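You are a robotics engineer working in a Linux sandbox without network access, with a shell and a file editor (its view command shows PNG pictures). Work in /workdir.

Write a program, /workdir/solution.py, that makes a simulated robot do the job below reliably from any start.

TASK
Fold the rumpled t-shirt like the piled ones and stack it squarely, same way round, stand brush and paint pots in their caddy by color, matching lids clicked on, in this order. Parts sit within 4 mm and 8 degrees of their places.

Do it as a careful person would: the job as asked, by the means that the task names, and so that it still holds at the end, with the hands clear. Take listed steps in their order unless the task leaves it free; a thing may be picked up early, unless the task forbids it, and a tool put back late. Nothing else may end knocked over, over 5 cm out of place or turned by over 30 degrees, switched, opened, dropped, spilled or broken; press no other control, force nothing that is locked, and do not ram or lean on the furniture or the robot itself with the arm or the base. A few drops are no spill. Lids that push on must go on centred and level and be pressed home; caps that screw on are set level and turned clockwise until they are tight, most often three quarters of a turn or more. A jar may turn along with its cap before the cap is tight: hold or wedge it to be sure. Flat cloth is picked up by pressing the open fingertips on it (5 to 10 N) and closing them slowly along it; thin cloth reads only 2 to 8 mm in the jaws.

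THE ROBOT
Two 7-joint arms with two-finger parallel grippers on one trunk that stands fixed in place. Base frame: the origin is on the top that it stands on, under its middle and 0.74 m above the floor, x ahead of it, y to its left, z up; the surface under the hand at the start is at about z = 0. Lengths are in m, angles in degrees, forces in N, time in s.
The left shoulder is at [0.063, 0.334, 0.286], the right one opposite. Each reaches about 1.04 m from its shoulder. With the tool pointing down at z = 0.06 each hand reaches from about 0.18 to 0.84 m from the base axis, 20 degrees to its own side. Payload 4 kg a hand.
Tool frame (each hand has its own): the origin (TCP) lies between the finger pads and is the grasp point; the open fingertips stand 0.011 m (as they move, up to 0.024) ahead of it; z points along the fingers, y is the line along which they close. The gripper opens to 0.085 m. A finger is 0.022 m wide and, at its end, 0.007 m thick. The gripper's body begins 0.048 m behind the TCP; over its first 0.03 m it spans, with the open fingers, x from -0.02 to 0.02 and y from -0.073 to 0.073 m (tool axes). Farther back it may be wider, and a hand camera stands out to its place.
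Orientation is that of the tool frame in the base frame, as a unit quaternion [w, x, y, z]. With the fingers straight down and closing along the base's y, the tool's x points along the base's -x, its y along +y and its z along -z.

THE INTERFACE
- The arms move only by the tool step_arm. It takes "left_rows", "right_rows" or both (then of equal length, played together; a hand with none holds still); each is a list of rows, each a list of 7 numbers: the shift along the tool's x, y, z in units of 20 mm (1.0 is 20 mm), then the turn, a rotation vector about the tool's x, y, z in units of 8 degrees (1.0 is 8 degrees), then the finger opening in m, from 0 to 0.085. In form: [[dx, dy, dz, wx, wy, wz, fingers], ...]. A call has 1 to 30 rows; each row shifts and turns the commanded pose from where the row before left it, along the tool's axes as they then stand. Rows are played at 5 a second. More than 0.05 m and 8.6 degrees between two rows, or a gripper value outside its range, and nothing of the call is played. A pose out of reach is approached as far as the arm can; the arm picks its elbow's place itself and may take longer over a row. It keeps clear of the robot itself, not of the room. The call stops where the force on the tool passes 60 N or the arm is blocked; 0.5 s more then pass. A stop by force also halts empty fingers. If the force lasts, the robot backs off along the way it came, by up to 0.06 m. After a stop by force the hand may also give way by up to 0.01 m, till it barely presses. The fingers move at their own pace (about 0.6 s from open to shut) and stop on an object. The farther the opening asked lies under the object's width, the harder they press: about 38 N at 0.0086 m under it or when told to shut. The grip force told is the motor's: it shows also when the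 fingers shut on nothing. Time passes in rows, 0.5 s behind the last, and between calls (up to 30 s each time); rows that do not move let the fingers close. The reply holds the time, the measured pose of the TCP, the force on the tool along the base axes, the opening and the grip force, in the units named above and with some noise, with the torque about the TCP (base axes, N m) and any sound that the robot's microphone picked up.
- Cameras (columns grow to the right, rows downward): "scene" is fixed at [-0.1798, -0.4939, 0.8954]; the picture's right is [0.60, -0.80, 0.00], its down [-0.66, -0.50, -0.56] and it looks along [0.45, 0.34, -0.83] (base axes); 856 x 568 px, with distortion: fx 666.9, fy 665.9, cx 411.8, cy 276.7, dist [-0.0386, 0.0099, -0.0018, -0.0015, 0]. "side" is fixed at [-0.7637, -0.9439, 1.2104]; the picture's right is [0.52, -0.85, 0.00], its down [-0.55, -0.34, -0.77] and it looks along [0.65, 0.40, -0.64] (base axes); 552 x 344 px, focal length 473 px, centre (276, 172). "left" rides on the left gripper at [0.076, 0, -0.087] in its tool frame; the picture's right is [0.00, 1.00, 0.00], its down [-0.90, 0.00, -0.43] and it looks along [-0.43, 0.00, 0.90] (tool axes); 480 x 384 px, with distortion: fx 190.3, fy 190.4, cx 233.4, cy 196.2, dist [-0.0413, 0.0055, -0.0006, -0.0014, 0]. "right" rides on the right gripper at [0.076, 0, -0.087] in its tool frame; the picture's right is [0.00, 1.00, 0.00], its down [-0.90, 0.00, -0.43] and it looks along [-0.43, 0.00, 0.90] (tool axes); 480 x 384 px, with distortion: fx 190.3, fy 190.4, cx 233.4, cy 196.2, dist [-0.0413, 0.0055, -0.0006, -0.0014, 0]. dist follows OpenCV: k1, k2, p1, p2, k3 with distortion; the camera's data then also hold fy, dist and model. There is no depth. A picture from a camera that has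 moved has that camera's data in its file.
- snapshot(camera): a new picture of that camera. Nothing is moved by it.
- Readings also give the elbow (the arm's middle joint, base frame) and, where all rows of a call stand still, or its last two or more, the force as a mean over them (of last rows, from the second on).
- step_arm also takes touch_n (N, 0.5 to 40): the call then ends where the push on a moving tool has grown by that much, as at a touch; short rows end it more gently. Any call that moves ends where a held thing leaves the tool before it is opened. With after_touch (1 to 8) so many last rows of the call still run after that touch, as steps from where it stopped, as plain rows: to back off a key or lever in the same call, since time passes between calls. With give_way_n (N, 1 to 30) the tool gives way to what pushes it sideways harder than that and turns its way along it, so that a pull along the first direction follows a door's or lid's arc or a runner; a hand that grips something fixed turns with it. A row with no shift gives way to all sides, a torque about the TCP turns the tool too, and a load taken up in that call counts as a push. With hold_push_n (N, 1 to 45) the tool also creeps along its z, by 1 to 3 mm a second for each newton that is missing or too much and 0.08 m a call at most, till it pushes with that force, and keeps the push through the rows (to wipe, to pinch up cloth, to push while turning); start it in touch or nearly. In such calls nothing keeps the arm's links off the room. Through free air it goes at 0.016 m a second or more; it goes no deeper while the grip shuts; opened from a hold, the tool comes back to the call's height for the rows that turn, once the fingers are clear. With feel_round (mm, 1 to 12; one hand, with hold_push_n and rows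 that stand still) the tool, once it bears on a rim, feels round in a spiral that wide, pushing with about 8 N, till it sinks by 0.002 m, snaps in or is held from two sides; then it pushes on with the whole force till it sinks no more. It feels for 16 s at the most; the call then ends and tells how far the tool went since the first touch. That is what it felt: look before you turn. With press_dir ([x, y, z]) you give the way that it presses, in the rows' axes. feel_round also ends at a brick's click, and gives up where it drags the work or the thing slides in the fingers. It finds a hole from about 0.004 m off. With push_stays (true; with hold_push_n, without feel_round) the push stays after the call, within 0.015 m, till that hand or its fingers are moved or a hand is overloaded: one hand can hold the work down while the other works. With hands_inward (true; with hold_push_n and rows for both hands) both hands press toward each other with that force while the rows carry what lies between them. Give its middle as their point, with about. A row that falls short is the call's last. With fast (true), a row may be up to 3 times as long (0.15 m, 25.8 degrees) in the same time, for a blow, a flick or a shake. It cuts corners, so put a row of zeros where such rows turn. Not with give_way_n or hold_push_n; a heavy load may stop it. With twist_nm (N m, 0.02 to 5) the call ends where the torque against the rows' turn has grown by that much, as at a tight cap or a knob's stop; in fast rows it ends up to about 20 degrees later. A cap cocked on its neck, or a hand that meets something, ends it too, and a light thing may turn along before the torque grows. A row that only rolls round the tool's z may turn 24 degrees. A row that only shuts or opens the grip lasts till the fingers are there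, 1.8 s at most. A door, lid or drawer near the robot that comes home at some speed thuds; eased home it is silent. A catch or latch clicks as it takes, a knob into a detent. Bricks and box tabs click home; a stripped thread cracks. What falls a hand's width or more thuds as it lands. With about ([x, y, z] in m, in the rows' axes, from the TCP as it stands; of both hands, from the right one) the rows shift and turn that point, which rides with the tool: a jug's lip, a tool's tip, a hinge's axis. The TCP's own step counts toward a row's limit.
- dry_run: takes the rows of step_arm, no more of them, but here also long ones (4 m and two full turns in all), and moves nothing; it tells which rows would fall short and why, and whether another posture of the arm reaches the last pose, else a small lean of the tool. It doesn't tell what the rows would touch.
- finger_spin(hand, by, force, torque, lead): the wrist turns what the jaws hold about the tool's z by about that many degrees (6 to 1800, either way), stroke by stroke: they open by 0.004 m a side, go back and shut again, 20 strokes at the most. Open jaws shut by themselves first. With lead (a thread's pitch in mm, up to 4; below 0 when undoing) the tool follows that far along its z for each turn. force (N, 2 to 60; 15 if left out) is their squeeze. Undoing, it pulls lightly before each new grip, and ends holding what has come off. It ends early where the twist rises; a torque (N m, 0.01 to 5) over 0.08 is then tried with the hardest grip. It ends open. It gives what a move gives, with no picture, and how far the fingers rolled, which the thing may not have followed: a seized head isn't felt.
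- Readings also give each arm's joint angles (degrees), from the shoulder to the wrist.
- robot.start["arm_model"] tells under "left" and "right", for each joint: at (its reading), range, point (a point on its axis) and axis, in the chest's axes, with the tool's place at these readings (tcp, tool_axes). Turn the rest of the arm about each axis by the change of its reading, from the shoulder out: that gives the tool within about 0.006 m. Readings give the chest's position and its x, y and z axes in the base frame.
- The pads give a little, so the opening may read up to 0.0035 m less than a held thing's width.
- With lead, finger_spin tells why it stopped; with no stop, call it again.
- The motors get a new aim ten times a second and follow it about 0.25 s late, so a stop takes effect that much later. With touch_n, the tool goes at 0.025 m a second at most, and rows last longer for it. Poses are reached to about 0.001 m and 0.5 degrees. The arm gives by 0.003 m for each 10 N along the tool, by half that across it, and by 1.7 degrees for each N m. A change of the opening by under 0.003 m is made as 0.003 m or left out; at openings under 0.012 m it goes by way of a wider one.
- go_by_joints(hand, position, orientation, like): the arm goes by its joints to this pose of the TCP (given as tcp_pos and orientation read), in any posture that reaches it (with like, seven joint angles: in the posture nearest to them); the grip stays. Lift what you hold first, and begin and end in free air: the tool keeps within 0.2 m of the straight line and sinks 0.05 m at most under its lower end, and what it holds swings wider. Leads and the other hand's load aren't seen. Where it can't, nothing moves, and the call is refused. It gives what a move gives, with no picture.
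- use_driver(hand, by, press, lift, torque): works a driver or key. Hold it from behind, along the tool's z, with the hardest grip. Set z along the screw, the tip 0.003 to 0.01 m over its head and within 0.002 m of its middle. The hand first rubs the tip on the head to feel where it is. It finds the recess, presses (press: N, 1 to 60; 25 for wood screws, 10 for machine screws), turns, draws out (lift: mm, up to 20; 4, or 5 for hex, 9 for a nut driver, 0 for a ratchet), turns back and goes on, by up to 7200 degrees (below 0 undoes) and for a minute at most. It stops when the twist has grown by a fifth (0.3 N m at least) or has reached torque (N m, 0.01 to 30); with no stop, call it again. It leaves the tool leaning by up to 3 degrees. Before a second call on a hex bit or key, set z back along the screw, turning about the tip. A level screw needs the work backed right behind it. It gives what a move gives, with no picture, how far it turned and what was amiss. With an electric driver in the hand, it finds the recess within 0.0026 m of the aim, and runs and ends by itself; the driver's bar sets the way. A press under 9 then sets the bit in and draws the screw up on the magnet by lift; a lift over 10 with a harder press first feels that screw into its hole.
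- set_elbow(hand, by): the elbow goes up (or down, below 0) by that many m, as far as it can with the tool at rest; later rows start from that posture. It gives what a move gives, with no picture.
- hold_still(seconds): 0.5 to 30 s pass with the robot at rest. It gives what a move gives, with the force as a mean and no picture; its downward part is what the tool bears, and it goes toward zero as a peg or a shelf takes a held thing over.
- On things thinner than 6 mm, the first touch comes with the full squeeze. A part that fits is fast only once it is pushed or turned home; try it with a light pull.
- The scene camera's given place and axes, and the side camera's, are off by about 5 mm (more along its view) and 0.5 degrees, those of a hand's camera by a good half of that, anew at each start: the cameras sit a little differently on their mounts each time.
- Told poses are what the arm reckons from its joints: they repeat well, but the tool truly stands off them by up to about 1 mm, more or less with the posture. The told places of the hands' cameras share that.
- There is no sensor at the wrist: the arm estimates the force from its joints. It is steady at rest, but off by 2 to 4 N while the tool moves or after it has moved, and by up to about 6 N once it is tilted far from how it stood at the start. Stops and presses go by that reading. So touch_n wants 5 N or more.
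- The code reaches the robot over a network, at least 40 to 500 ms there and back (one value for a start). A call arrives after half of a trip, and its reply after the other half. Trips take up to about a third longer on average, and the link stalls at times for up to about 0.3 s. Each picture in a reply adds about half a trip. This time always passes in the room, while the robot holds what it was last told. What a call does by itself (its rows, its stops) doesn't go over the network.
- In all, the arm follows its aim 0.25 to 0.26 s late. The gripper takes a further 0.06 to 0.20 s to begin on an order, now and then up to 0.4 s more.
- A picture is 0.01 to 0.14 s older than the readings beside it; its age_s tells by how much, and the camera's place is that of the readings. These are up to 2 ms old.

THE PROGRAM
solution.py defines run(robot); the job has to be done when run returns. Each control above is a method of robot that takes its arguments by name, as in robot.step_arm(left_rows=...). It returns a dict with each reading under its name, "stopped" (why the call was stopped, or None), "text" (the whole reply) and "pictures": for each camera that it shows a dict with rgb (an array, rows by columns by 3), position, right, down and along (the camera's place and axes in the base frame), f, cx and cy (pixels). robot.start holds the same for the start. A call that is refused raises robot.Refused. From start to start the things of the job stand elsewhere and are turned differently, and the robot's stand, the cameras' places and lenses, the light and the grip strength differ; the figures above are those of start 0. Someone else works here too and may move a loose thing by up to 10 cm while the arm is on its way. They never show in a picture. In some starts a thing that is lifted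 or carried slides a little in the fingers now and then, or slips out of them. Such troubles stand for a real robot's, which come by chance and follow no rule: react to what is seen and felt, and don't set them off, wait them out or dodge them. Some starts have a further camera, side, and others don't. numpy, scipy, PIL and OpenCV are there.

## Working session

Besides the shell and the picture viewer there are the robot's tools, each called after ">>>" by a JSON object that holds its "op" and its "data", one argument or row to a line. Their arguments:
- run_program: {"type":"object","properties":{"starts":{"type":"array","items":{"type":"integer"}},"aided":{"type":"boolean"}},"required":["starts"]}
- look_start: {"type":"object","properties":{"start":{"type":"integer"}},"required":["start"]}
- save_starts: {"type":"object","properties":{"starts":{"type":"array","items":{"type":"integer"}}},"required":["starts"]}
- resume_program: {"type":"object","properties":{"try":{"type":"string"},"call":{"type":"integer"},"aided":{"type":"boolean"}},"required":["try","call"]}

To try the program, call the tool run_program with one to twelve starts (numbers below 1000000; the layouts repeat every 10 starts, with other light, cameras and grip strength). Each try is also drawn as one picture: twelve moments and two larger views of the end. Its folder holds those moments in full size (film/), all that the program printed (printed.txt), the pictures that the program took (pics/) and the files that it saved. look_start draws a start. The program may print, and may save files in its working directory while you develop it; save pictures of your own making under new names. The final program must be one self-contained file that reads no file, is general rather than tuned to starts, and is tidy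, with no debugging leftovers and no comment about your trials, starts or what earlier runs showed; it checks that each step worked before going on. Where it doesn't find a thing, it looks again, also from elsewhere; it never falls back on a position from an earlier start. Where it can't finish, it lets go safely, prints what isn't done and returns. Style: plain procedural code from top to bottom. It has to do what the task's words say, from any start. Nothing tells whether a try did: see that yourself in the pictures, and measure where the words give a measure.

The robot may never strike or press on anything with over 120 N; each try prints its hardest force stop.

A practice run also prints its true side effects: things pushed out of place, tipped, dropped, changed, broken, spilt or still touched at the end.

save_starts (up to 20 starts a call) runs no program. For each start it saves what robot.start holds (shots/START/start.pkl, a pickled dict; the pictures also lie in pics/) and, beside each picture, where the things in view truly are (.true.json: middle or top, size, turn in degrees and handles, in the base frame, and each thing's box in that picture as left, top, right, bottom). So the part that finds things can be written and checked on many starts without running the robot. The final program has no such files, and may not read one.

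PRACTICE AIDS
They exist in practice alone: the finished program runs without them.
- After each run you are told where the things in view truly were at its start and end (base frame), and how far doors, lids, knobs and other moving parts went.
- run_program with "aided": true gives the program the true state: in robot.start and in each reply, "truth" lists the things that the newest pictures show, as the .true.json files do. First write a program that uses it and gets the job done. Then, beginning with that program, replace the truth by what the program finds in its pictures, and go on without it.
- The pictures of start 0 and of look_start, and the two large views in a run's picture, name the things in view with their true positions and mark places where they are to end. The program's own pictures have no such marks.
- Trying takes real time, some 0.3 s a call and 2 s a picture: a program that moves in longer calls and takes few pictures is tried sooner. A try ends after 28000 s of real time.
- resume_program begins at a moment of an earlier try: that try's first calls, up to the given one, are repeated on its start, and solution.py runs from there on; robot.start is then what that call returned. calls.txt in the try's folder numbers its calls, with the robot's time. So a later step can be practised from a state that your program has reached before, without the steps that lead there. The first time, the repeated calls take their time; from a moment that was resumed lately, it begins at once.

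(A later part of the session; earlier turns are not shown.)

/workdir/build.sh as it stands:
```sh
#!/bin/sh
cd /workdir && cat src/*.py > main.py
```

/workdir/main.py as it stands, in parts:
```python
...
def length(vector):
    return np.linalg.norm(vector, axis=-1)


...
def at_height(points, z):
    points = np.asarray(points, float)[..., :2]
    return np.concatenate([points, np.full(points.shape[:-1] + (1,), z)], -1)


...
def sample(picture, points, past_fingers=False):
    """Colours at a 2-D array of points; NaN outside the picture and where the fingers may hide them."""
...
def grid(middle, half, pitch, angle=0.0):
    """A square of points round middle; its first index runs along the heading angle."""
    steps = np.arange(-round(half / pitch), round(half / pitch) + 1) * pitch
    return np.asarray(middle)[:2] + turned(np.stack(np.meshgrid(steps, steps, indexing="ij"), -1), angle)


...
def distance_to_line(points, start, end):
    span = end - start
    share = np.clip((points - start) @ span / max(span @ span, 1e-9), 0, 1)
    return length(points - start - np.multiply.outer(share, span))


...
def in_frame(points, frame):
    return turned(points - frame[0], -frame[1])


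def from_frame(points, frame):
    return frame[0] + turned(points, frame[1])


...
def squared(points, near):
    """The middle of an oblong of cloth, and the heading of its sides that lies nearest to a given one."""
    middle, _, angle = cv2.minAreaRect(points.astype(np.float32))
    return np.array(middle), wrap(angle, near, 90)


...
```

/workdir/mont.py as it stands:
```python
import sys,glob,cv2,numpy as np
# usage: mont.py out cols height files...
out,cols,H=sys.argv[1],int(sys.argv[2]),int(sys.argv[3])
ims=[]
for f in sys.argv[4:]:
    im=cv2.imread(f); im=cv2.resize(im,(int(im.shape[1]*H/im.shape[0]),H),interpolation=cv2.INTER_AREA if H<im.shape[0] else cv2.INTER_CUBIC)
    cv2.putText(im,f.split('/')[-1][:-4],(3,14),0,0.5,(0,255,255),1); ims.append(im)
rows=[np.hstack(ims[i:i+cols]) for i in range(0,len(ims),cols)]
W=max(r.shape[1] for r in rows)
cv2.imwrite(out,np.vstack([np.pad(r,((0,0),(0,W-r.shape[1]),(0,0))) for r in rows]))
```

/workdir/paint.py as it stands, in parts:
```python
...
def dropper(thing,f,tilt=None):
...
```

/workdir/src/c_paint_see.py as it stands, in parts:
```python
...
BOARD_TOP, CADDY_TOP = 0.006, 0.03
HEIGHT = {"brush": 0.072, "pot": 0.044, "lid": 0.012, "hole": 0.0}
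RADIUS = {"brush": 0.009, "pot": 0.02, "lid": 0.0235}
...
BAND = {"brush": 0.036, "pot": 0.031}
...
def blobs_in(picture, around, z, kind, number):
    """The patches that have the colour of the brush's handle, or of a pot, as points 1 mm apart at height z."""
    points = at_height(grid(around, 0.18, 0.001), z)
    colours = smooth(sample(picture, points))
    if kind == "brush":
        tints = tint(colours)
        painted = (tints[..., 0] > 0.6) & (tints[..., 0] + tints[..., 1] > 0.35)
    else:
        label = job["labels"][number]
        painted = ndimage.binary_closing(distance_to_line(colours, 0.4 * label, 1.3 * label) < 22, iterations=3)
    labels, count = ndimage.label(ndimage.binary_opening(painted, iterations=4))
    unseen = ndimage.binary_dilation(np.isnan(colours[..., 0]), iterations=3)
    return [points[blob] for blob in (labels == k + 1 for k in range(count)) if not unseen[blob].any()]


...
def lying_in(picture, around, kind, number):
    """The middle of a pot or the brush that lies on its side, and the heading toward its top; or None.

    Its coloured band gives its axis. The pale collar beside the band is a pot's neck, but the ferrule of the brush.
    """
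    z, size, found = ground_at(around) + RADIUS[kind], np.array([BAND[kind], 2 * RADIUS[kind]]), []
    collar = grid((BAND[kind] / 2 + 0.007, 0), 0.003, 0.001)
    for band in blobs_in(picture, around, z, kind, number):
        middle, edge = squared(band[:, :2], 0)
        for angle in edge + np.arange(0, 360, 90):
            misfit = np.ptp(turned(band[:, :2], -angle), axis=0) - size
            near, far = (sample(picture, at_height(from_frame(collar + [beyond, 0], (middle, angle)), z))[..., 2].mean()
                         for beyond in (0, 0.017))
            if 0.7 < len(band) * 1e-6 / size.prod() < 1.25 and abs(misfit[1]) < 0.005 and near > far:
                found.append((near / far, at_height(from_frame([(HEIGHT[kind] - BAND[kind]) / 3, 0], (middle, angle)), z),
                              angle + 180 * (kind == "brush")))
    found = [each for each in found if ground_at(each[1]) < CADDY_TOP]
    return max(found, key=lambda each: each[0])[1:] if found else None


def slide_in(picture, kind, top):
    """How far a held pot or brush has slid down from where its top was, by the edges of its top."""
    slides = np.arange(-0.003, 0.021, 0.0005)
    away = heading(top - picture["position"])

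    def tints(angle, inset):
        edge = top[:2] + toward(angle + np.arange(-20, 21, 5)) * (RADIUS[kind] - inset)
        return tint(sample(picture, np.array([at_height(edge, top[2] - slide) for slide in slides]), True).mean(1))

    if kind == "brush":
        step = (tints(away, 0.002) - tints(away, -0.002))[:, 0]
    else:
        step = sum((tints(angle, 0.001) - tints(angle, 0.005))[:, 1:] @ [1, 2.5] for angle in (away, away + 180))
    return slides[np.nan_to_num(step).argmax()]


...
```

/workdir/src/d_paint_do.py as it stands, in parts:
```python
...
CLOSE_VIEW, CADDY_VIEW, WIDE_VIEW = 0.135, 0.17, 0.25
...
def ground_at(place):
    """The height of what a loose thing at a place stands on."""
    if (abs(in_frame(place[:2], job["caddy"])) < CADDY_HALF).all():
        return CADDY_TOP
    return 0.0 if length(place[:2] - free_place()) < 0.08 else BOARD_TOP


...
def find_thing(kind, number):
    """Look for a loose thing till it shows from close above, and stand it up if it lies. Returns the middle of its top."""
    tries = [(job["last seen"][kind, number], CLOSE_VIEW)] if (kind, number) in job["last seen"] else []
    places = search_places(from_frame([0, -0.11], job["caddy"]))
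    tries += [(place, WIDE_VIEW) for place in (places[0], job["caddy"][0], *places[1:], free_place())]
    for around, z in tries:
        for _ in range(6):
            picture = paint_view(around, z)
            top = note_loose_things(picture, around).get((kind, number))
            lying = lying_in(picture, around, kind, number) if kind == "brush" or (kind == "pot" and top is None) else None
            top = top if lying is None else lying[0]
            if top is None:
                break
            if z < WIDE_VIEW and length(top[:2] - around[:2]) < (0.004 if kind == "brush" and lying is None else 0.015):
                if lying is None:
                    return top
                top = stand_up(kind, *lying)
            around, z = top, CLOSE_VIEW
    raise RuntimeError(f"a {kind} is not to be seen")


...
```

View /workdir/v/a.png

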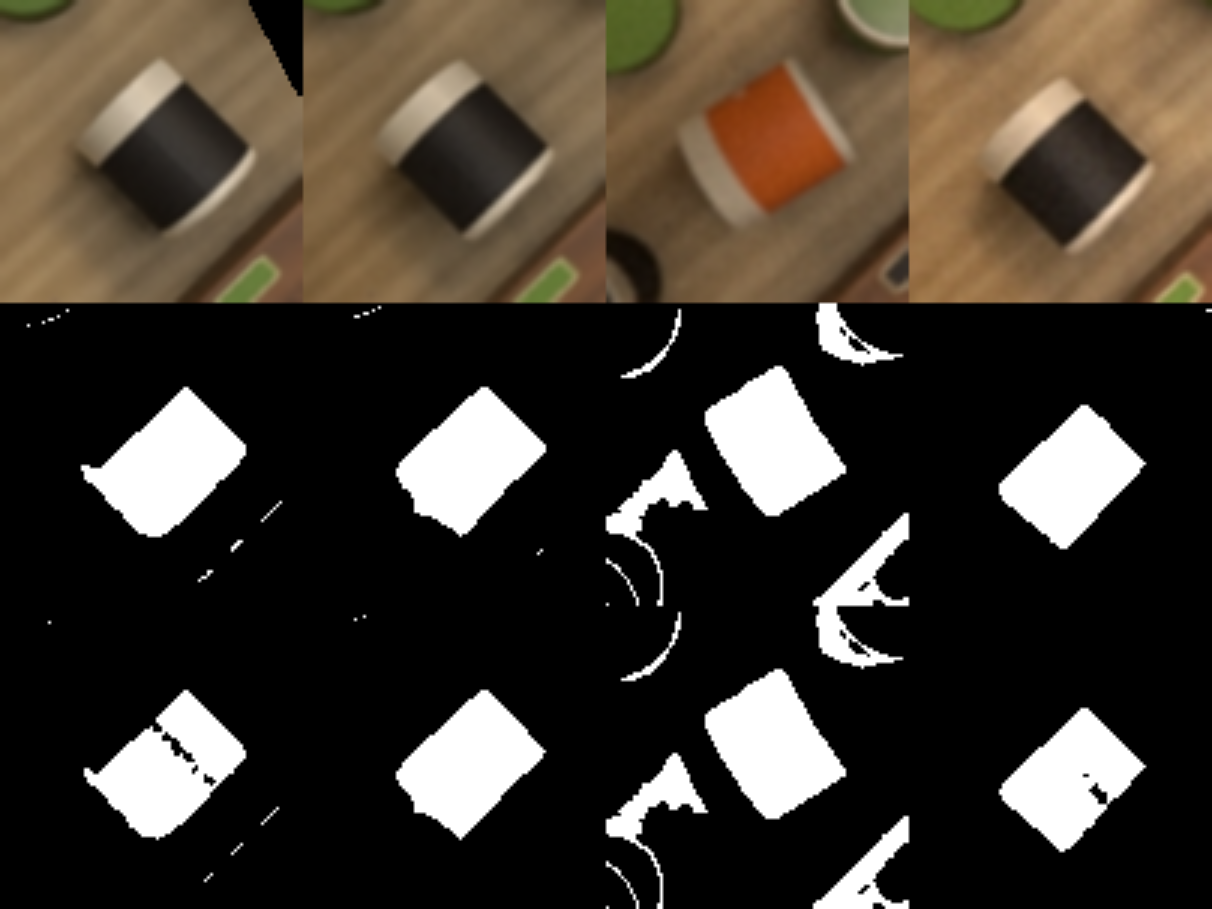

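```bash
cd /workdir; python - <<'E'
p='src/c_paint_see.py'; s=open(p).read()
s=s.replace('''        painted = ndimage.binary_closing(distance_to_line(colours, 0.4 * label, 1.3 * label) < 22, iterations=3)
''','''        like_label = distance_to_line(colours, 0.4 * label, 1.2 * label) < min(6 + 0.1 * length(label), 22)
        painted = ndimage.binary_closing(like_label, iterations=3)
''')
old=s[s.index('    z, size, found = ground_at'):s.index('def slide_in(')]
new='''    z, width, found = ground_at(around) + RADIUS[kind], 2 * RADIUS[kind], []
    collar = grid((BAND[kind] / 2 + 0.007, 0), 0.003, 0.001)
    for band in blobs_in(picture, around, z, kind, number):
        middle, edge = squared(band[:, :2], 0)
        if ground_at(middle) == CADDY_TOP or not 0.7 < len(band) * 1e-6 / (BAND[kind] * width) < 1.3:
            continue
        for frame in [(middle, edge + turn) for turn in (0, 90, 180, 270)]:
            pale, beyond = (sample(picture, at_height(from_frame(collar + [step, 0], frame), z))[..., 2].mean()
                            for step in (0, 0.017))
            if pale > beyond and abs(np.ptp(in_frame(band[:, :2], frame)[:, 1]) / width - 1) < 0.2:
                whole = from_frame([(HEIGHT[kind] - BAND[kind]) / 3, 0], frame)
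                found.append((pale / beyond, at_height(whole, z), frame[1] + 180 * (kind == "brush")))
    return max(found, key=lambda each: each[0])[1:] if found else None


'''
s=s.replace(old,new)
open(p,'w').write(s)
p='src/d_paint_do.py'; s=open(p).read()
s=s.replace('''            lying = lying_in(picture, around, kind, number) if kind == "brush" or (kind == "pot" and top is None) else None
''','''            may_lie = z < WIDE_VIEW if kind == "brush" else kind == "pot" and top is None
            lying = lying_in(picture, around, kind, number) if may_lie else None
''')
open(p,'w').write(s)
E
./build.sh; cat > solution.py <<'E'
exec(open('/workdir/paint.py').read())
def VARY(n):
    d={141:(('pot',1),0.65),149:(('lid',1),0.62),150:(('lid',1),0.78),155:(('pot',2),0.5),156:(('pot',0),0.45),157:(('pot',2),0.35),158:(('pot',0),0.6),159:(('pot',2),0.15,(0,50)),160:(('brush',3),0.35),161:(('brush',3),0.62),162:(('pot',1),0.42),163:(('pot',2),0.7)}[n]
    if d[0][0]!='lid': M.close_pots=lambda: None
    dropper(*d)
E
```

```text
(no output)
```

>>> {"op": "run_program", "data": {
  "starts": [141,149,150,155,156,157,158,159,160,161,162,163]
}}

```text
start 141: the program ran to its end; ended at 146 s after 98 calls; force stops 0; side effects: none; picture: runs/052_start141/film.png
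truly, at the start (base frame, m): purple t-shirt middle [0.104, -0.134, 0.032], its own corners (two of the hem, then the upper outer ends) [[0.059, -0.216, 0.004], [0.127, -0.165, 0.001], [0.207, -0.132, 0.003], [0.017, -0.099, 0.009]], the middle of its top edge [0.129, -0.047, 0.01], 22% lying open; orange paint pot middle [0.329, -0.47, 0.028], turned -45.0 degrees; black paint pot middle [0.38, -0.521, 0.028], turned -45.0 degrees; green paint pot middle [0.278, -0.419, 0.028], turned -45.0 degrees; stencil brush middle [0.237, -0.562, 0.042], turned -45.0 degrees; orange pot lid middle [0.334, -0.572, 0.012], turned -45.0 degrees; black pot lid middle [0.227, -0.465, 0.012], turned -45.0 degrees; green pot lid middle [0.281, -0.518, 0.012], turned -45.0 degrees; paint caddy middle [0.392, -0.407, 0.018], turned -45.0 degrees; paint board middle [0.322, -0.477, 0.003], turned -45.0 degrees
truly, at the end (base frame, m): purple t-shirt middle [0.104, -0.134, 0.032], its own corners (two of the hem, then the upper outer ends) [[0.059, -0.216, 0.004], [0.127, -0.165, 0.001], [0.207, -0.132, 0.003], [0.017, -0.099, 0.009]], the middle of its top edge [0.129, -0.047, 0.01], 22% lying open; orange paint pot middle [0.343, -0.349, 0.034], turned -45.0 degrees; black paint pot middle [0.384, -0.388, 0.034], turned 28.0 degrees; green paint pot middle [0.422, -0.427, 0.034], turned -44.0 degrees; stencil brush middle [0.457, -0.463, 0.046], turned -32.0 degrees; orange pot lid middle [0.334, -0.572, 0.012], turned -45.0 degrees; black pot lid middle [0.227, -0.465, 0.012], turned -45.0 degrees; green pot lid middle [0.281, -0.518, 0.012], turned -45.0 degrees; paint caddy middle [0.393, -0.407, 0.018], turned -45.0 degrees; paint board middle [0.322, -0.477, 0.003], turned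 -45.0 degrees

start 149: the program ran to its end; ended at 167 s after 127 calls; force stops 0; side effects: none; picture: runs/052_start149/film.png
truly, at the start (base frame, m): purple t-shirt middle [0.069, -0.169, 0.032], its own corners (two of the hem, then the upper outer ends) [[0.023, -0.251, 0.004], [0.091, -0.201, 0.001], [0.172, -0.167, 0.003], [-0.018, -0.134, 0.009]], the middle of its top edge [0.094, -0.082, 0.01], 22% lying open; orange paint pot middle [0.293, -0.506, 0.028], turned -45.0 degrees; black paint pot middle [0.344, -0.556, 0.028], turned -45.0 degrees; green paint pot middle [0.243, -0.455, 0.028], turned -45.0 degrees; stencil brush middle [0.202, -0.598, 0.042], turned -45.0 degrees; orange pot lid middle [0.299, -0.607, 0.012], turned -45.0 degrees; black pot lid middle [0.192, -0.5, 0.012], turned -45.0 degrees; green pot lid middle [0.245, -0.554, 0.012], turned -45.0 degrees; paint board middle [0.286, -0.513, 0.003], turned -45.0 degrees; orange napkin middle [0.666, -0.219, 0.014], its own corners [[0.731, -0.228, 0.001], [0.711, -0.136, 0.004], [0.562, -0.237, 0.001], [0.702, -0.329, 0.001]], 34% lying open
truly, at the end (base frame, m): purple t-shirt middle [0.069, -0.169, 0.032], its own corners (two of the hem, then the upper outer ends) [[0.023, -0.251, 0.004], [0.091, -0.201, 0.001], [0.172, -0.167, 0.003], [-0.018, -0.134, 0.009]], the middle of its top edge [0.094, -0.082, 0.01], 22% lying open; orange paint pot middle [0.309, -0.382, 0.034], turned -45.0 degrees; black paint pot middle [0.348, -0.422, 0.034], turned -46.0 degrees; green paint pot middle [0.387, -0.463, 0.034], turned -46.0 degrees; stencil brush middle [0.422, -0.497, 0.046], turned -25.0 degrees; orange pot lid middle [0.309, -0.382, 0.055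], turned -40.0 degrees; black pot lid middle [0.297, -0.438, 0.027], turned -32.0 degrees; green pot lid middle [0.245, -0.554, 0.012], turned -45.0 degrees; orange napkin middle [0.666, -0.219, 0.014], its own corners [[0.731, -0.228, 0.001], [0.711, -0.136, 0.004], [0.562, -0.237, 0.001], [0.702, -0.329, 0.001]], 34% lying open; paint caddy middle [0.357, -0.441, 0.018], turned -45.0 degrees; paint board middle [0.286, -0.513, 0.003], turned -45.0 degrees
Stopped: a lid is not to be seen. Not done: click the lids on.

start 150: the program ran to its end; ended at 371 s after 202 calls; force stops 0; side effects: none; picture: runs/052_start150/film.png
truly, at the start (base frame, m): purple t-shirt middle [0.14, -0.099, 0.032], its own corners (two of the hem, then the upper outer ends) [[0.094, -0.18, 0.004], [0.162, -0.13, 0.001], [0.242, -0.096, 0.003], [0.052, -0.063, 0.009]], the middle of its top edge [0.165, -0.012, 0.01], 22% lying open; orange paint pot middle [0.364, -0.435, 0.028], turned -45.0 degrees; black paint pot middle [0.415, -0.486, 0.028], turned -45.0 degrees; green paint pot middle [0.313, -0.384, 0.028], turned -45.0 degrees; stencil brush middle [0.272, -0.527, 0.042], turned -45.0 degrees; orange pot lid middle [0.37, -0.537, 0.012], turned -45.0 degrees; black pot lid middle [0.262, -0.429, 0.012], turned -45.0 degrees; green pot lid middle [0.316, -0.483, 0.012], turned -45.0 degrees; paint caddy middle [0.428, -0.371, 0.018], turned -45.0 degrees; paint board middle [0.357, -0.442, 0.003], turned -45.0 degrees
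truly, at the end (base frame, m): purple t-shirt middle [0.14, -0.099, 0.032], its own corners (two of the hem, then the upper outer ends) [[0.094, -0.18, 0.004], [0.162, -0.13, 0.001], [0.242, -0.096, 0.003], [0.052, -0.063, 0.009]], the middle of its top edge [0.165, -0.012, 0.01], 22% lying open; orange paint pot middle [0.384, -0.313, 0.034], turned -45.0 degrees; black paint pot middle [0.423, -0.352, 0.034], turned -24.0 degrees; green paint pot middle [0.461, -0.392, 0.034], turned -45.0 degrees; stencil brush middle [0.496, -0.428, 0.046], turned -37.0 degrees; orange pot lid middle [0.384, -0.313, 0.055], turned -41.0 degrees; black pot lid middle [0.435, -0.345, 0.062], turned -74.0 degrees; green pot lid middle [0.317, -0.483, 0.012], turned -45.0 degrees; paint board middle [0.358, -0.442, 0.003], turned -45.0 degrees; paint caddy middle [0.432, -0.371, 0.018], turned -45.0 degrees
Stopped: a lid does not click on. Not done: click the lids on.

start 155: the program ran to its end; ended at 159 s after 112 calls; force stops 0; side effects: none; picture: runs/052_start155/film.png
truly, at the start (base frame, m): purple t-shirt middle [0.14, -0.099, 0.032], its own corners (two of the hem, then the upper outer ends) [[0.094, -0.18, 0.004], [0.162, -0.13, 0.001], [0.242, -0.096, 0.003], [0.052, -0.063, 0.009]], the middle of its top edge [0.165, -0.012, 0.01], 22% lying open; orange paint pot middle [0.364, -0.435, 0.028], turned -45.0 degrees; black paint pot middle [0.415, -0.486, 0.028], turned -45.0 degrees; green paint pot middle [0.313, -0.384, 0.028], turned -45.0 degrees; stencil brush middle [0.272, -0.527, 0.042], turned -45.0 degrees; orange pot lid middle [0.37, -0.537, 0.012], turned -45.0 degrees; black pot lid middle [0.262, -0.429, 0.012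], turned -45.0 degrees; green pot lid middle [0.316, -0.483, 0.012], turned -45.0 degrees; paint board middle [0.357, -0.442, 0.003], turned -45.0 degrees; paint caddy middle [0.428, -0.371, 0.018], turned -45.0 degrees
truly, at the end (base frame, m): purple t-shirt middle [0.14, -0.099, 0.032], its own corners (two of the hem, then the upper outer ends) [[0.094, -0.18, 0.004], [0.162, -0.13, 0.001], [0.242, -0.096, 0.003], [0.052, -0.063, 0.009]], the middle of its top edge [0.165, -0.012, 0.01], 22% lying open; orange paint pot middle [0.38, -0.315, 0.034], turned 42.0 degrees; black paint pot middle [0.42, -0.354, 0.034], turned -45.0 degrees; green paint pot middle [0.36, -0.425, 0.026], turned -45.0 degrees; stencil brush middle [0.494, -0.429, 0.046], turned -38.0 degrees; orange pot lid middle [0.37, -0.537, 0.012], turned -45.0 degrees; black pot lid middle [0.262, -0.429, 0.012], turned -45.0 degrees; green pot lid middle [0.316, -0.483, 0.012], turned -45.0 degrees; orange napkin middle [0.737, -0.148, 0.014], its own corners [[0.801, -0.157, 0.001], [0.782, -0.065, 0.004], [0.633, -0.167, 0.001], [0.773, -0.258, 0.001]], 34% lying open; paint caddy middle [0.429, -0.373, 0.018], turned -45.0 degrees; paint board middle [0.357, -0.442, 0.003], turned -45.0 degrees; folded purple t-shirt middle [-0.093, 0.192, 0.03], turned -69.0 degrees
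Stopped: a pot is not to be seen. Not done: stand the brush and the pots in the caddy; click the lids on.

start 156: the program ran to its end; ended at 206 s after 145 calls; force stops 0; side effects: none; picture: runs/052_start156/film.png
truly, at the start (base frame, m): purple t-shirt middle [0.175, -0.134, 0.032], its own corners (two of the hem, then the upper outer ends) [[0.129, -0.216, 0.004], [0.197, -0.165, 0.001], [0.278, -0.132, 0.003], [0.088, -0.099, 0.009]], the middle of its top edge [0.2, -0.047, 0.01], 22% lying open; orange paint pot middle [0.4, -0.47, 0.028], turned -45.0 degrees; black paint pot middle [0.45, -0.521, 0.028], turned -45.0 degrees; green paint pot middle [0.349, -0.419, 0.028], turned -45.0 degrees; stencil brush middle [0.308, -0.562, 0.042], turned -45.0 degrees; orange pot lid middle [0.405, -0.572, 0.012], turned -45.0 degrees; black pot lid middle [0.298, -0.465, 0.012], turned -45.0 degrees; green pot lid middle [0.351, -0.518, 0.012], turned -45.0 degrees; paint board middle [0.392, -0.477, 0.003], turned -45.0 degrees; paint caddy middle [0.463, -0.407, 0.018], turned -45.0 degrees; orange napkin middle [0.772, -0.183, 0.014], its own corners [[0.837, -0.192, 0.001], [0.817, -0.101, 0.004], [0.669, -0.202, 0.001], [0.808, -0.294, 0.001]], 34% lying open
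truly, at the end (base frame, m): purple t-shirt middle [0.175, -0.134, 0.032], its own corners (two of the hem, then the upper outer ends) [[0.129, -0.216, 0.004], [0.197, -0.165, 0.001], [0.278, -0.132, 0.003], [0.088, -0.099, 0.009]], the middle of its top edge [0.2, -0.047, 0.01], 22% lying open; orange paint pot middle [0.415, -0.348, 0.034], turned -90.0 degrees; black paint pot middle [0.454, -0.388, 0.034], turned -47.0 degrees; green paint pot middle [0.494, -0.427, 0.034], turned -45.0 degrees; stencil brush middle [0.529, -0.462, 0.046], turned -41.0 degrees; orange pot lid middle [0.405, -0.572, 0.012], turned -45.0 degrees; black pot lid middle [0.298, -0.465, 0.012], turned -45.0 degrees; green pot lid middle [0.351, -0.518, 0.012], turned -45.0 degrees; paint caddy middle [0.464, -0.406, 0.018], turned -45.0 degrees; paint board middle [0.392, -0.477, 0.003], turned -45.0 degrees

start 157: the program ran to its end; ended at 151 s after 107 calls; force stops 0; side effects: none; picture: runs/052_start157/film.png
truly, at the start (base frame, m): purple t-shirt middle [0.069, -0.169, 0.032], its own corners (two of the hem, then the upper outer ends) [[0.023, -0.251, 0.004], [0.091, -0.201, 0.001], [0.172, -0.167, 0.003], [-0.018, -0.134, 0.009]], the middle of its top edge [0.094, -0.082, 0.01], 22% lying open; orange paint pot middle [0.293, -0.506, 0.028], turned -45.0 degrees; black paint pot middle [0.344, -0.556, 0.028], turned -45.0 degrees; green paint pot middle [0.243, -0.455, 0.028], turned -45.0 degrees; stencil brush middle [0.202, -0.598, 0.042], turned -45.0 degrees; orange pot lid middle [0.299, -0.607, 0.012], turned -45.0 degrees; black pot lid middle [0.192, -0.5, 0.012], turned -45.0 degrees; green pot lid middle [0.245, -0.554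, 0.012], turned -45.0 degrees; paint board middle [0.286, -0.513, 0.003], turned -45.0 degrees
truly, at the end (base frame, m): purple t-shirt middle [0.069, -0.169, 0.032], its own corners (two of the hem, then the upper outer ends) [[0.023, -0.251, 0.004], [0.091, -0.201, 0.001], [0.172, -0.167, 0.003], [-0.018, -0.134, 0.009]], the middle of its top edge [0.094, -0.082, 0.01], 22% lying open; orange paint pot middle [0.309, -0.384, 0.034], turned 31.0 degrees; black paint pot middle [0.348, -0.423, 0.034], turned -46.0 degrees; green paint pot middle [0.388, -0.463, 0.034], turned -4.0 degrees; stencil brush middle [0.422, -0.498, 0.046], turned -25.0 degrees; orange pot lid middle [0.299, -0.607, 0.012], turned -45.0 degrees; black pot lid middle [0.192, -0.5, 0.012], turned -45.0 degrees; green pot lid middle [0.245, -0.554, 0.012], turned -45.0 degrees; paint caddy middle [0.358, -0.442, 0.018], turned -45.0 degrees; paint board middle [0.286, -0.513, 0.003], turned -45.0 degrees

start 158: the program ran to its end; ended at 168 s after 118 calls; force stops 0; side effects: none; picture: runs/052_start158/film.png
truly, at the start (base frame, m): purple t-shirt middle [0.14, -0.099, 0.032], its own corners (two of the hem, then the upper outer ends) [[0.094, -0.18, 0.004], [0.162, -0.13, 0.001], [0.242, -0.096, 0.003], [0.052, -0.063, 0.009]], the middle of its top edge [0.165, -0.012, 0.01], 22% lying open; orange paint pot middle [0.364, -0.435, 0.028], turned -45.0 degrees; black paint pot middle [0.415, -0.486, 0.028], turned -45.0 degrees; green paint pot middle [0.313, -0.384, 0.028], turned -45.0 degrees; stencil brush middle [0.272, -0.527, 0.042], turned -45.0 degrees; orange pot lid middle [0.37, -0.537, 0.012], turned -45.0 degrees; black pot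 lid middle [0.262, -0.429, 0.012], turned -45.0 degrees; green pot lid middle [0.316, -0.483, 0.012], turned -45.0 degrees; paint board middle [0.357, -0.442, 0.003], turned -45.0 degrees; paint caddy middle [0.428, -0.371, 0.018], turned -45.0 degrees; orange napkin middle [0.737, -0.148, 0.014], its own corners [[0.801, -0.157, 0.001], [0.782, -0.065, 0.004], [0.633, -0.167, 0.001], [0.773, -0.258, 0.001]], 34% lying open
truly, at the end (base frame, m): purple t-shirt middle [0.14, -0.099, 0.032], its own corners (two of the hem, then the upper outer ends) [[0.094, -0.18, 0.004], [0.162, -0.13, 0.001], [0.242, -0.096, 0.003], [0.052, -0.063, 0.009]], the middle of its top edge [0.165, -0.012, 0.01], 22% lying open; orange paint pot middle [0.379, -0.314, 0.034], turned 34.0 degrees; black paint pot middle [0.418, -0.352, 0.034], turned -37.0 degrees; green paint pot middle [0.458, -0.392, 0.034], turned -45.0 degrees; stencil brush middle [0.493, -0.427, 0.046], turned -35.0 degrees; orange pot lid middle [0.37, -0.537, 0.012], turned -45.0 degrees; black pot lid middle [0.262, -0.429, 0.012], turned -45.0 degrees; green pot lid middle [0.316, -0.483, 0.012], turned -45.0 degrees; paint caddy middle [0.428, -0.371, 0.018], turned -45.0 degrees; paint board middle [0.357, -0.442, 0.003], turned -45.0 degrees; orange napkin middle [0.737, -0.148, 0.014], its own corners [[0.801, -0.157, 0.001], [0.782, -0.065, 0.004], [0.633, -0.167, 0.001], [0.773, -0.258, 0.001]], 34% lying open

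start 159: the program ran to its end; ended at 134 s after 94 calls; force stops 0; side effects: none; picture: runs/052_start159/film.png
truly, at the start (base frame, m): purple t-shirt middle [0.069, -0.169, 0.032], its own corners (two of the hem, then the upper outer ends) [[0.023, -0.251, 0.004], [0.091, -0.201, 0.001], [0.172, -0.167, 0.003], [-0.018, -0.134, 0.009]], the middle of its top edge [0.094, -0.082, 0.01], 22% lying open; orange paint pot middle [0.293, -0.506, 0.028], turned -45.0 degrees; black paint pot middle [0.344, -0.556, 0.028], turned -45.0 degrees; green paint pot middle [0.243, -0.455, 0.028], turned -45.0 degrees; stencil brush middle [0.202, -0.598, 0.042], turned -45.0 degrees; orange pot lid middle [0.299, -0.607, 0.012], turned -45.0 degrees; black pot lid middle [0.192, -0.5, 0.012], turned -45.0 degrees; green pot lid middle [0.245, -0.554, 0.012], turned -45.0 degrees; paint board middle [0.286, -0.513, 0.003], turned -45.0 degrees; orange napkin middle [0.666, -0.219, 0.014], its own corners [[0.731, -0.228, 0.001], [0.711, -0.136, 0.004], [0.562, -0.237, 0.001], [0.702, -0.329, 0.001]], 34% lying open
truly, at the end (base frame, m): purple t-shirt middle [0.069, -0.169, 0.032], its own corners (two of the hem, then the upper outer ends) [[0.023, -0.251, 0.004], [0.091, -0.201, 0.001], [0.172, -0.167, 0.003], [-0.018, -0.134, 0.009]], the middle of its top edge [0.094, -0.082, 0.01], 22% lying open; orange paint pot middle [0.31, -0.383, 0.034], turned -45.0 degrees; black paint pot middle [0.35, -0.423, 0.034], turned -45.0 degrees; green paint pot middle [0.389, -0.462, 0.034], turned -46.0 degrees; stencil brush middle [0.423, -0.497, 0.046], turned -25.0 degrees; orange pot lid middle [0.299, -0.607, 0.012], turned -45.0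 degrees; black pot lid middle [0.192, -0.5, 0.012], turned -45.0 degrees; green pot lid middle [0.245, -0.554, 0.012], turned -45.0 degrees; paint caddy middle [0.358, -0.441, 0.018], turned -45.0 degrees; paint board middle [0.286, -0.513, 0.003], turned -45.0 degrees

start 160: the program ran to its end; ended at 140 s after 108 calls; force stops 0; side effects: none; picture: runs/052_start160/film.png
truly, at the start (base frame, m): purple t-shirt middle [0.14, -0.099, 0.032], its own corners (two of the hem, then the upper outer ends) [[0.094, -0.18, 0.004], [0.162, -0.13, 0.001], [0.242, -0.096, 0.003], [0.052, -0.063, 0.009]], the middle of its top edge [0.165, -0.012, 0.01], 22% lying open; orange paint pot middle [0.364, -0.435, 0.028], turned -45.0 degrees; black paint pot middle [0.415, -0.486, 0.028], turned -45.0 degrees; green paint pot middle [0.313, -0.384, 0.028], turned -45.0 degrees; stencil brush middle [0.272, -0.527, 0.042], turned -45.0 degrees; orange pot lid middle [0.37, -0.537, 0.012], turned -45.0 degrees; black pot lid middle [0.262, -0.429, 0.012], turned -45.0 degrees; green pot lid middle [0.316, -0.483, 0.012], turned -45.0 degrees; paint board middle [0.357, -0.442, 0.003], turned -45.0 degrees; paint caddy middle [0.428, -0.371, 0.018], turned -45.0 degrees
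truly, at the end (base frame, m): purple t-shirt middle [0.14, -0.099, 0.032], its own corners (two of the hem, then the upper outer ends) [[0.094, -0.18, 0.004], [0.162, -0.13, 0.001], [0.242, -0.096, 0.003], [0.052, -0.063, 0.009]], the middle of its top edge [0.165, -0.012, 0.01], 22% lying open; orange paint pot middle [0.38, -0.314, 0.034], turned -44.0 degrees; black paint pot middle [0.419, -0.353, 0.034], turned -45.0 degrees; green paint pot middle [0.458, -0.392, 0.034], turned -45.0 degrees; stencil brush middle [0.494, -0.427, 0.046], turned -71.0 degrees; orange pot lid middle [0.37, -0.537, 0.012], turned -45.0 degrees; black pot lid middle [0.262, -0.429, 0.012], turned -45.0 degrees; green pot lid middle [0.316, -0.483, 0.012], turned -45.0 degrees; paint caddy middle [0.429, -0.372, 0.018], turned -45.0 degrees; paint board middle [0.357, -0.442, 0.003], turned -45.0 degrees

start 161: the program ran to its end; ended at 244 s after 118 calls; force stops 0; side effects: none; picture: runs/052_start161/film.png
truly, at the start (base frame, m): purple t-shirt middle [0.104, -0.134, 0.032], its own corners (two of the hem, then the upper outer ends) [[0.059, -0.216, 0.004], [0.127, -0.165, 0.001], [0.207, -0.132, 0.003], [0.017, -0.099, 0.009]], the middle of its top edge [0.129, -0.047, 0.01], 22% lying open; orange paint pot middle [0.329, -0.47, 0.028], turned -45.0 degrees; black paint pot middle [0.38, -0.521, 0.028], turned -45.0 degrees; green paint pot middle [0.278, -0.419, 0.028], turned -45.0 degrees; stencil brush middle [0.237, -0.562, 0.042], turned -45.0 degrees; orange pot lid middle [0.334, -0.572, 0.012], turned -45.0 degrees; black pot lid middle [0.227, -0.465, 0.012], turned -45.0 degrees; green pot lid middle [0.281, -0.518,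 0.012], turned -45.0 degrees; paint caddy middle [0.392, -0.407, 0.018], turned -45.0 degrees; paint board middle [0.322, -0.477, 0.003], turned -45.0 degrees; orange napkin middle [0.701, -0.183, 0.014], its own corners [[0.766, -0.192, 0.001], [0.746, -0.101, 0.004], [0.598, -0.202, 0.001], [0.738, -0.294, 0.001]], 34% lying open
truly, at the end (base frame, m): purple t-shirt middle [0.104, -0.134, 0.032], its own corners (two of the hem, then the upper outer ends) [[0.059, -0.216, 0.004], [0.127, -0.165, 0.001], [0.207, -0.132, 0.003], [0.017, -0.099, 0.009]], the middle of its top edge [0.129, -0.047, 0.01], 22% lying open; orange paint pot middle [0.316, -0.474, 0.026], turned -62.0 degrees; black paint pot middle [0.38, -0.521, 0.028], turned -45.0 degrees; green paint pot middle [0.278, -0.419, 0.028], turned -45.0 degrees; stencil brush middle [0.369, -0.458, 0.015], turned 31.0 degrees; orange pot lid middle [0.334, -0.572, 0.012], turned -45.0 degrees; black pot lid middle [0.227, -0.465, 0.012], turned -45.0 degrees; green pot lid middle [0.281, -0.518, 0.012], turned -45.0 degrees; orange napkin middle [0.701, -0.183, 0.014], its own corners [[0.766, -0.192, 0.001], [0.746, -0.101, 0.004], [0.598, -0.202, 0.001], [0.738, -0.294, 0.001]], 34% lying open; paint caddy middle [0.392, -0.407, 0.018], turned -45.0 degrees; paint board middle [0.322, -0.477, 0.003], turned -45.0 degrees
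Stopped: a brush is not to be seen. Not done: stand the brush and the pots in the caddy; click the lids on.

start 162: the program ran to its end; ended at 175 s after 113 calls; force stops 0; side effects: none; picture: runs/052_start162/film.png
truly, at the start (base frame, m): purple t-shirt middle [0.069, -0.169, 0.032], its own corners (two of the hem, then the upper outer ends) [[0.023, -0.251, 0.004], [0.091, -0.201, 0.001], [0.172, -0.167, 0.003], [-0.018, -0.134, 0.009]], the middle of its top edge [0.094, -0.082, 0.01], 22% lying open; orange paint pot middle [0.293, -0.506, 0.028], turned -45.0 degrees; black paint pot middle [0.344, -0.556, 0.028], turned -45.0 degrees; green paint pot middle [0.243, -0.455, 0.028], turned -45.0 degrees; stencil brush middle [0.202, -0.598, 0.042], turned -45.0 degrees; orange pot lid middle [0.299, -0.607, 0.012], turned -45.0 degrees; black pot lid middle [0.192, -0.5, 0.012], turned -45.0 degrees; green pot lid middle [0.245, -0.554, 0.012], turned -45.0 degrees; orange napkin middle [0.666, -0.219, 0.014], its own corners [[0.731, -0.228, 0.001], [0.711, -0.136, 0.004], [0.562, -0.237, 0.001], [0.702, -0.329, 0.001]], 34% lying open
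truly, at the end (base frame, m): purple t-shirt middle [0.069, -0.169, 0.032], its own corners (two of the hem, then the upper outer ends) [[0.023, -0.251, 0.004], [0.091, -0.201, 0.001], [0.172, -0.167, 0.003], [-0.018, -0.134, 0.009]], the middle of its top edge [0.094, -0.082, 0.01], 22% lying open; orange paint pot middle [0.309, -0.386, 0.034], turned -46.0 degrees; black paint pot middle [0.349, -0.424, 0.034], turned 23.0 degrees; green paint pot middle [0.389, -0.464, 0.034], turned -45.0 degrees; stencil brush middle [0.424, -0.499, 0.046], turned -25.0 degrees; orange pot lid middle [0.299, -0.607, 0.012], turned -45.0 degrees; black pot lid middle [0.192, -0.5, 0.012], turned -45.0 degrees; green pot lid middle [0.245, -0.554, 0.012], turned -45.0 degrees; paint caddy middle [0.358, -0.443, 0.018], turned -45.0 degrees; paint board middle [0.286, -0.513, 0.003], turned -45.0 degrees; folded purple t-shirt middle [-0.094, 0.21, 0.03], turned -65.0 degrees

start 163: the program ran to its end; ended at 172 s after 101 calls; force stops 0; side effects: none; picture: runs/052_start163/film.png
truly, at the start (base frame, m): purple t-shirt middle [0.14, -0.169, 0.032], its own corners (two of the hem, then the upper outer ends) [[0.094, -0.251, 0.004], [0.162, -0.201, 0.001], [0.242, -0.167, 0.003], [0.052, -0.134, 0.009]], the middle of its top edge [0.165, -0.082, 0.01], 22% lying open; orange paint pot middle [0.364, -0.506, 0.028], turned -45.0 degrees; black paint pot middle [0.415, -0.556, 0.028], turned -45.0 degrees; green paint pot middle [0.313, -0.455, 0.028], turned -45.0 degrees; stencil brush middle [0.272, -0.598, 0.042], turned -45.0 degrees; orange pot lid middle [0.37, -0.607, 0.012], turned -45.0 degrees; black pot lid middle [0.262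, -0.5, 0.012], turned -45.0 degrees; green pot lid middle [0.316, -0.554, 0.012], turned -45.0 degrees; paint board middle [0.357, -0.513, 0.003], turned -45.0 degrees
truly, at the end (base frame, m): purple t-shirt middle [0.14, -0.169, 0.032], its own corners (two of the hem, then the upper outer ends) [[0.094, -0.251, 0.004], [0.162, -0.201, 0.001], [0.242, -0.167, 0.003], [0.052, -0.134, 0.009]], the middle of its top edge [0.165, -0.082, 0.01], 22% lying open; orange paint pot middle [0.38, -0.383, 0.034], turned -45.0 degrees; black paint pot middle [0.419, -0.423, 0.034], turned -45.0 degrees; green paint pot middle [0.373, -0.515, 0.028], turned 70.0 degrees; stencil brush middle [0.493, -0.498, 0.046], turned -38.0 degrees; orange pot lid middle [0.37, -0.607, 0.012], turned -45.0 degrees; black pot lid middle [0.262, -0.5, 0.012], turned -45.0 degrees; green pot lid middle [0.316, -0.554, 0.012], turned -45.0 degrees; orange napkin middle [0.737, -0.219, 0.014], its own corners [[0.801, -0.228, 0.001], [0.782, -0.136, 0.004], [0.633, -0.237, 0.001], [0.773, -0.329, 0.001]], 34% lying open; paint caddy middle [0.428, -0.442, 0.018], turned -45.0 degrees
Stopped: a pot is not to be seen. Not done: stand the brush and the pots in the caddy; click the lids on.
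```

```bash
cd /workdir; f=""; for k in 155 161 163 149; do d=runs/052_start$k; n=$(grep -n DROPPED $d/log.txt | cut -d: -f1); c=$(head -$n $d/log.txt | grep -c "snap right"); f="$f $(ls $d/pics/*right.png | sed -n "$((c+2))p;$((c+4)),$((c+6))p")"; echo == $k;  tail -n +$n $d/log.txt | grep -v "^#" | cut -c1-130 | head -14; done; python mont.py v/a.png 4 340 $f
```

```text
== 155
DROPPED ('pot', 2) 0.5 [ 0.3871 -0.3879] goal [ 0.4596 -0.3929]
PUT_BACK pot 2 [ 0.0001 -0.      0.0059] -> None
IS_SEATED pot 2 -> False
TARGET_FOR pot 2 -> [ 0.4594 -0.3929  0.03  ]
LYING_IN <pic> [ 0.3141 -0.383   0.05  ] pot 2 -> ([ 0.3602 -0.4248  0.026 ], 225.0000)
LYING_IN <pic> [ 0.3602 -0.4248  0.026 ] pot 2 -> None
LYING_IN <pic> [ 0.3518 -0.4491] pot 2 -> None
LYING_IN <pic> [ 0.4296 -0.3713] pot 2 -> None
LYING_IN <pic> [ 0.3777 -0.3302] pot 2 -> None
LYING_IN <pic> [ 0.2702 -0.5458] pot 2 -> None
LYING_IN <pic> [ 0.2404 -0.4047] pot 2 -> None
LYING_IN <pic> [ 0.3942 -0.2077] pot 2 -> None
LYING_IN <pic> [ 0.326  -0.4503  0.05  ] pot 2 -> None
LYING_IN <pic> [ 0.4697 -0.0747] pot 2 -> None
== 161
DROPPED ('brush', 3) 0.62 [ 0.3743 -0.5011] goal [ 0.458  -0.4632]
PUT_BACK brush 3 [ 0.0006 -0.      0.0024] -> None
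IS_SEATED brush 3 -> False
TARGET_FOR brush 3 -> [ 0.458  -0.4627  0.03  ]
LYING_IN <pic> [ 0.2373 -0.5625  0.078 ] brush 3 -> None
LYING_IN <pic> [ 0.3501 -0.4417  0.078 ] brush 3 -> ([ 0.3667 -0.4537  0.015 ], 480.2564)
LYING_IN <pic> [ 0.3667 -0.4537  0.015 ] brush 3 -> ([ 0.3666 -0.4539  0.015 ], 481.4296)
GRIP brush [  0.3666  -0.4539   0.0333 121.4296   0.       0.       0.018 ] 0.0230 -> False
STAND_UP brush [ 0.3666 -0.4539  0.015 ] 481.4296 -> [ 0.3666 -0.4539  0.015 ]
LYING_IN <pic> [ 0.3666 -0.4539  0.015 ] brush 3 -> ([ 0.3669 -0.4538  0.015 ], 480.2564)
GRIP brush [  0.3669  -0.4538   0.0333 120.2564   0.       0.       0.018 ] 0.0230 -> False
STAND_UP brush [ 0.3669 -0.4538  0.015 ] 480.2564 -> [ 0.3669 -0.4538  0.015 ]
LYING_IN <pic> [ 0.3669 -0.4538  0.015 ] brush 3 -> ([ 0.3666 -0.4537  0.015 ], 480.9640)
GRIP brush [  0.3666  -0.4537   0.0333 120.964    0.       0.       0.018 ] 0.0230 -> False
== 163
DROPPED ('pot', 2) 0.7 [ 0.416  -0.4604] goal [ 0.4594 -0.4629]
PUT_BACK pot 2 [ 0.0004 -0.      0.006 ] -> None
IS_SEATED pot 2 -> False
TARGET_FOR pot 2 -> [ 0.4589 -0.4624  0.03  ]
LYING_IN <pic> [ 0.3143 -0.4542  0.05  ] pot 2 -> None
LYING_IN <pic> [ 0.3505 -0.5178] pot 2 -> None
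LYING_IN <pic> [ 0.4294 -0.4411] pot 2 -> None
LYING_IN <pic> [ 0.3983 -0.406 ] pot 2 -> None
LYING_IN <pic> [ 0.2522 -0.5974] pot 2 -> None
LYING_IN <pic> [ 0.2494 -0.4532] pot 2 -> None
LYING_IN <pic> [ 0.4377 -0.2887] pot 2 -> None
LYING_IN <pic> [ 0.1417 -0.6217] pot 2 -> None
LYING_IN <pic> [ 0.4299 -0.1075] pot 2 -> None
== 149
DROPPED ('lid', 1) 0.62 [ 0.2903 -0.4548] goal [ 0.35   -0.4254]
PUT_BACK lid 1 [0.0016 0.     0.0126] -> None
IS_SEATED lid 1 -> False
TARGET_FOR lid 1 -> [ 0.3486 -0.4221  0.056 ]
```

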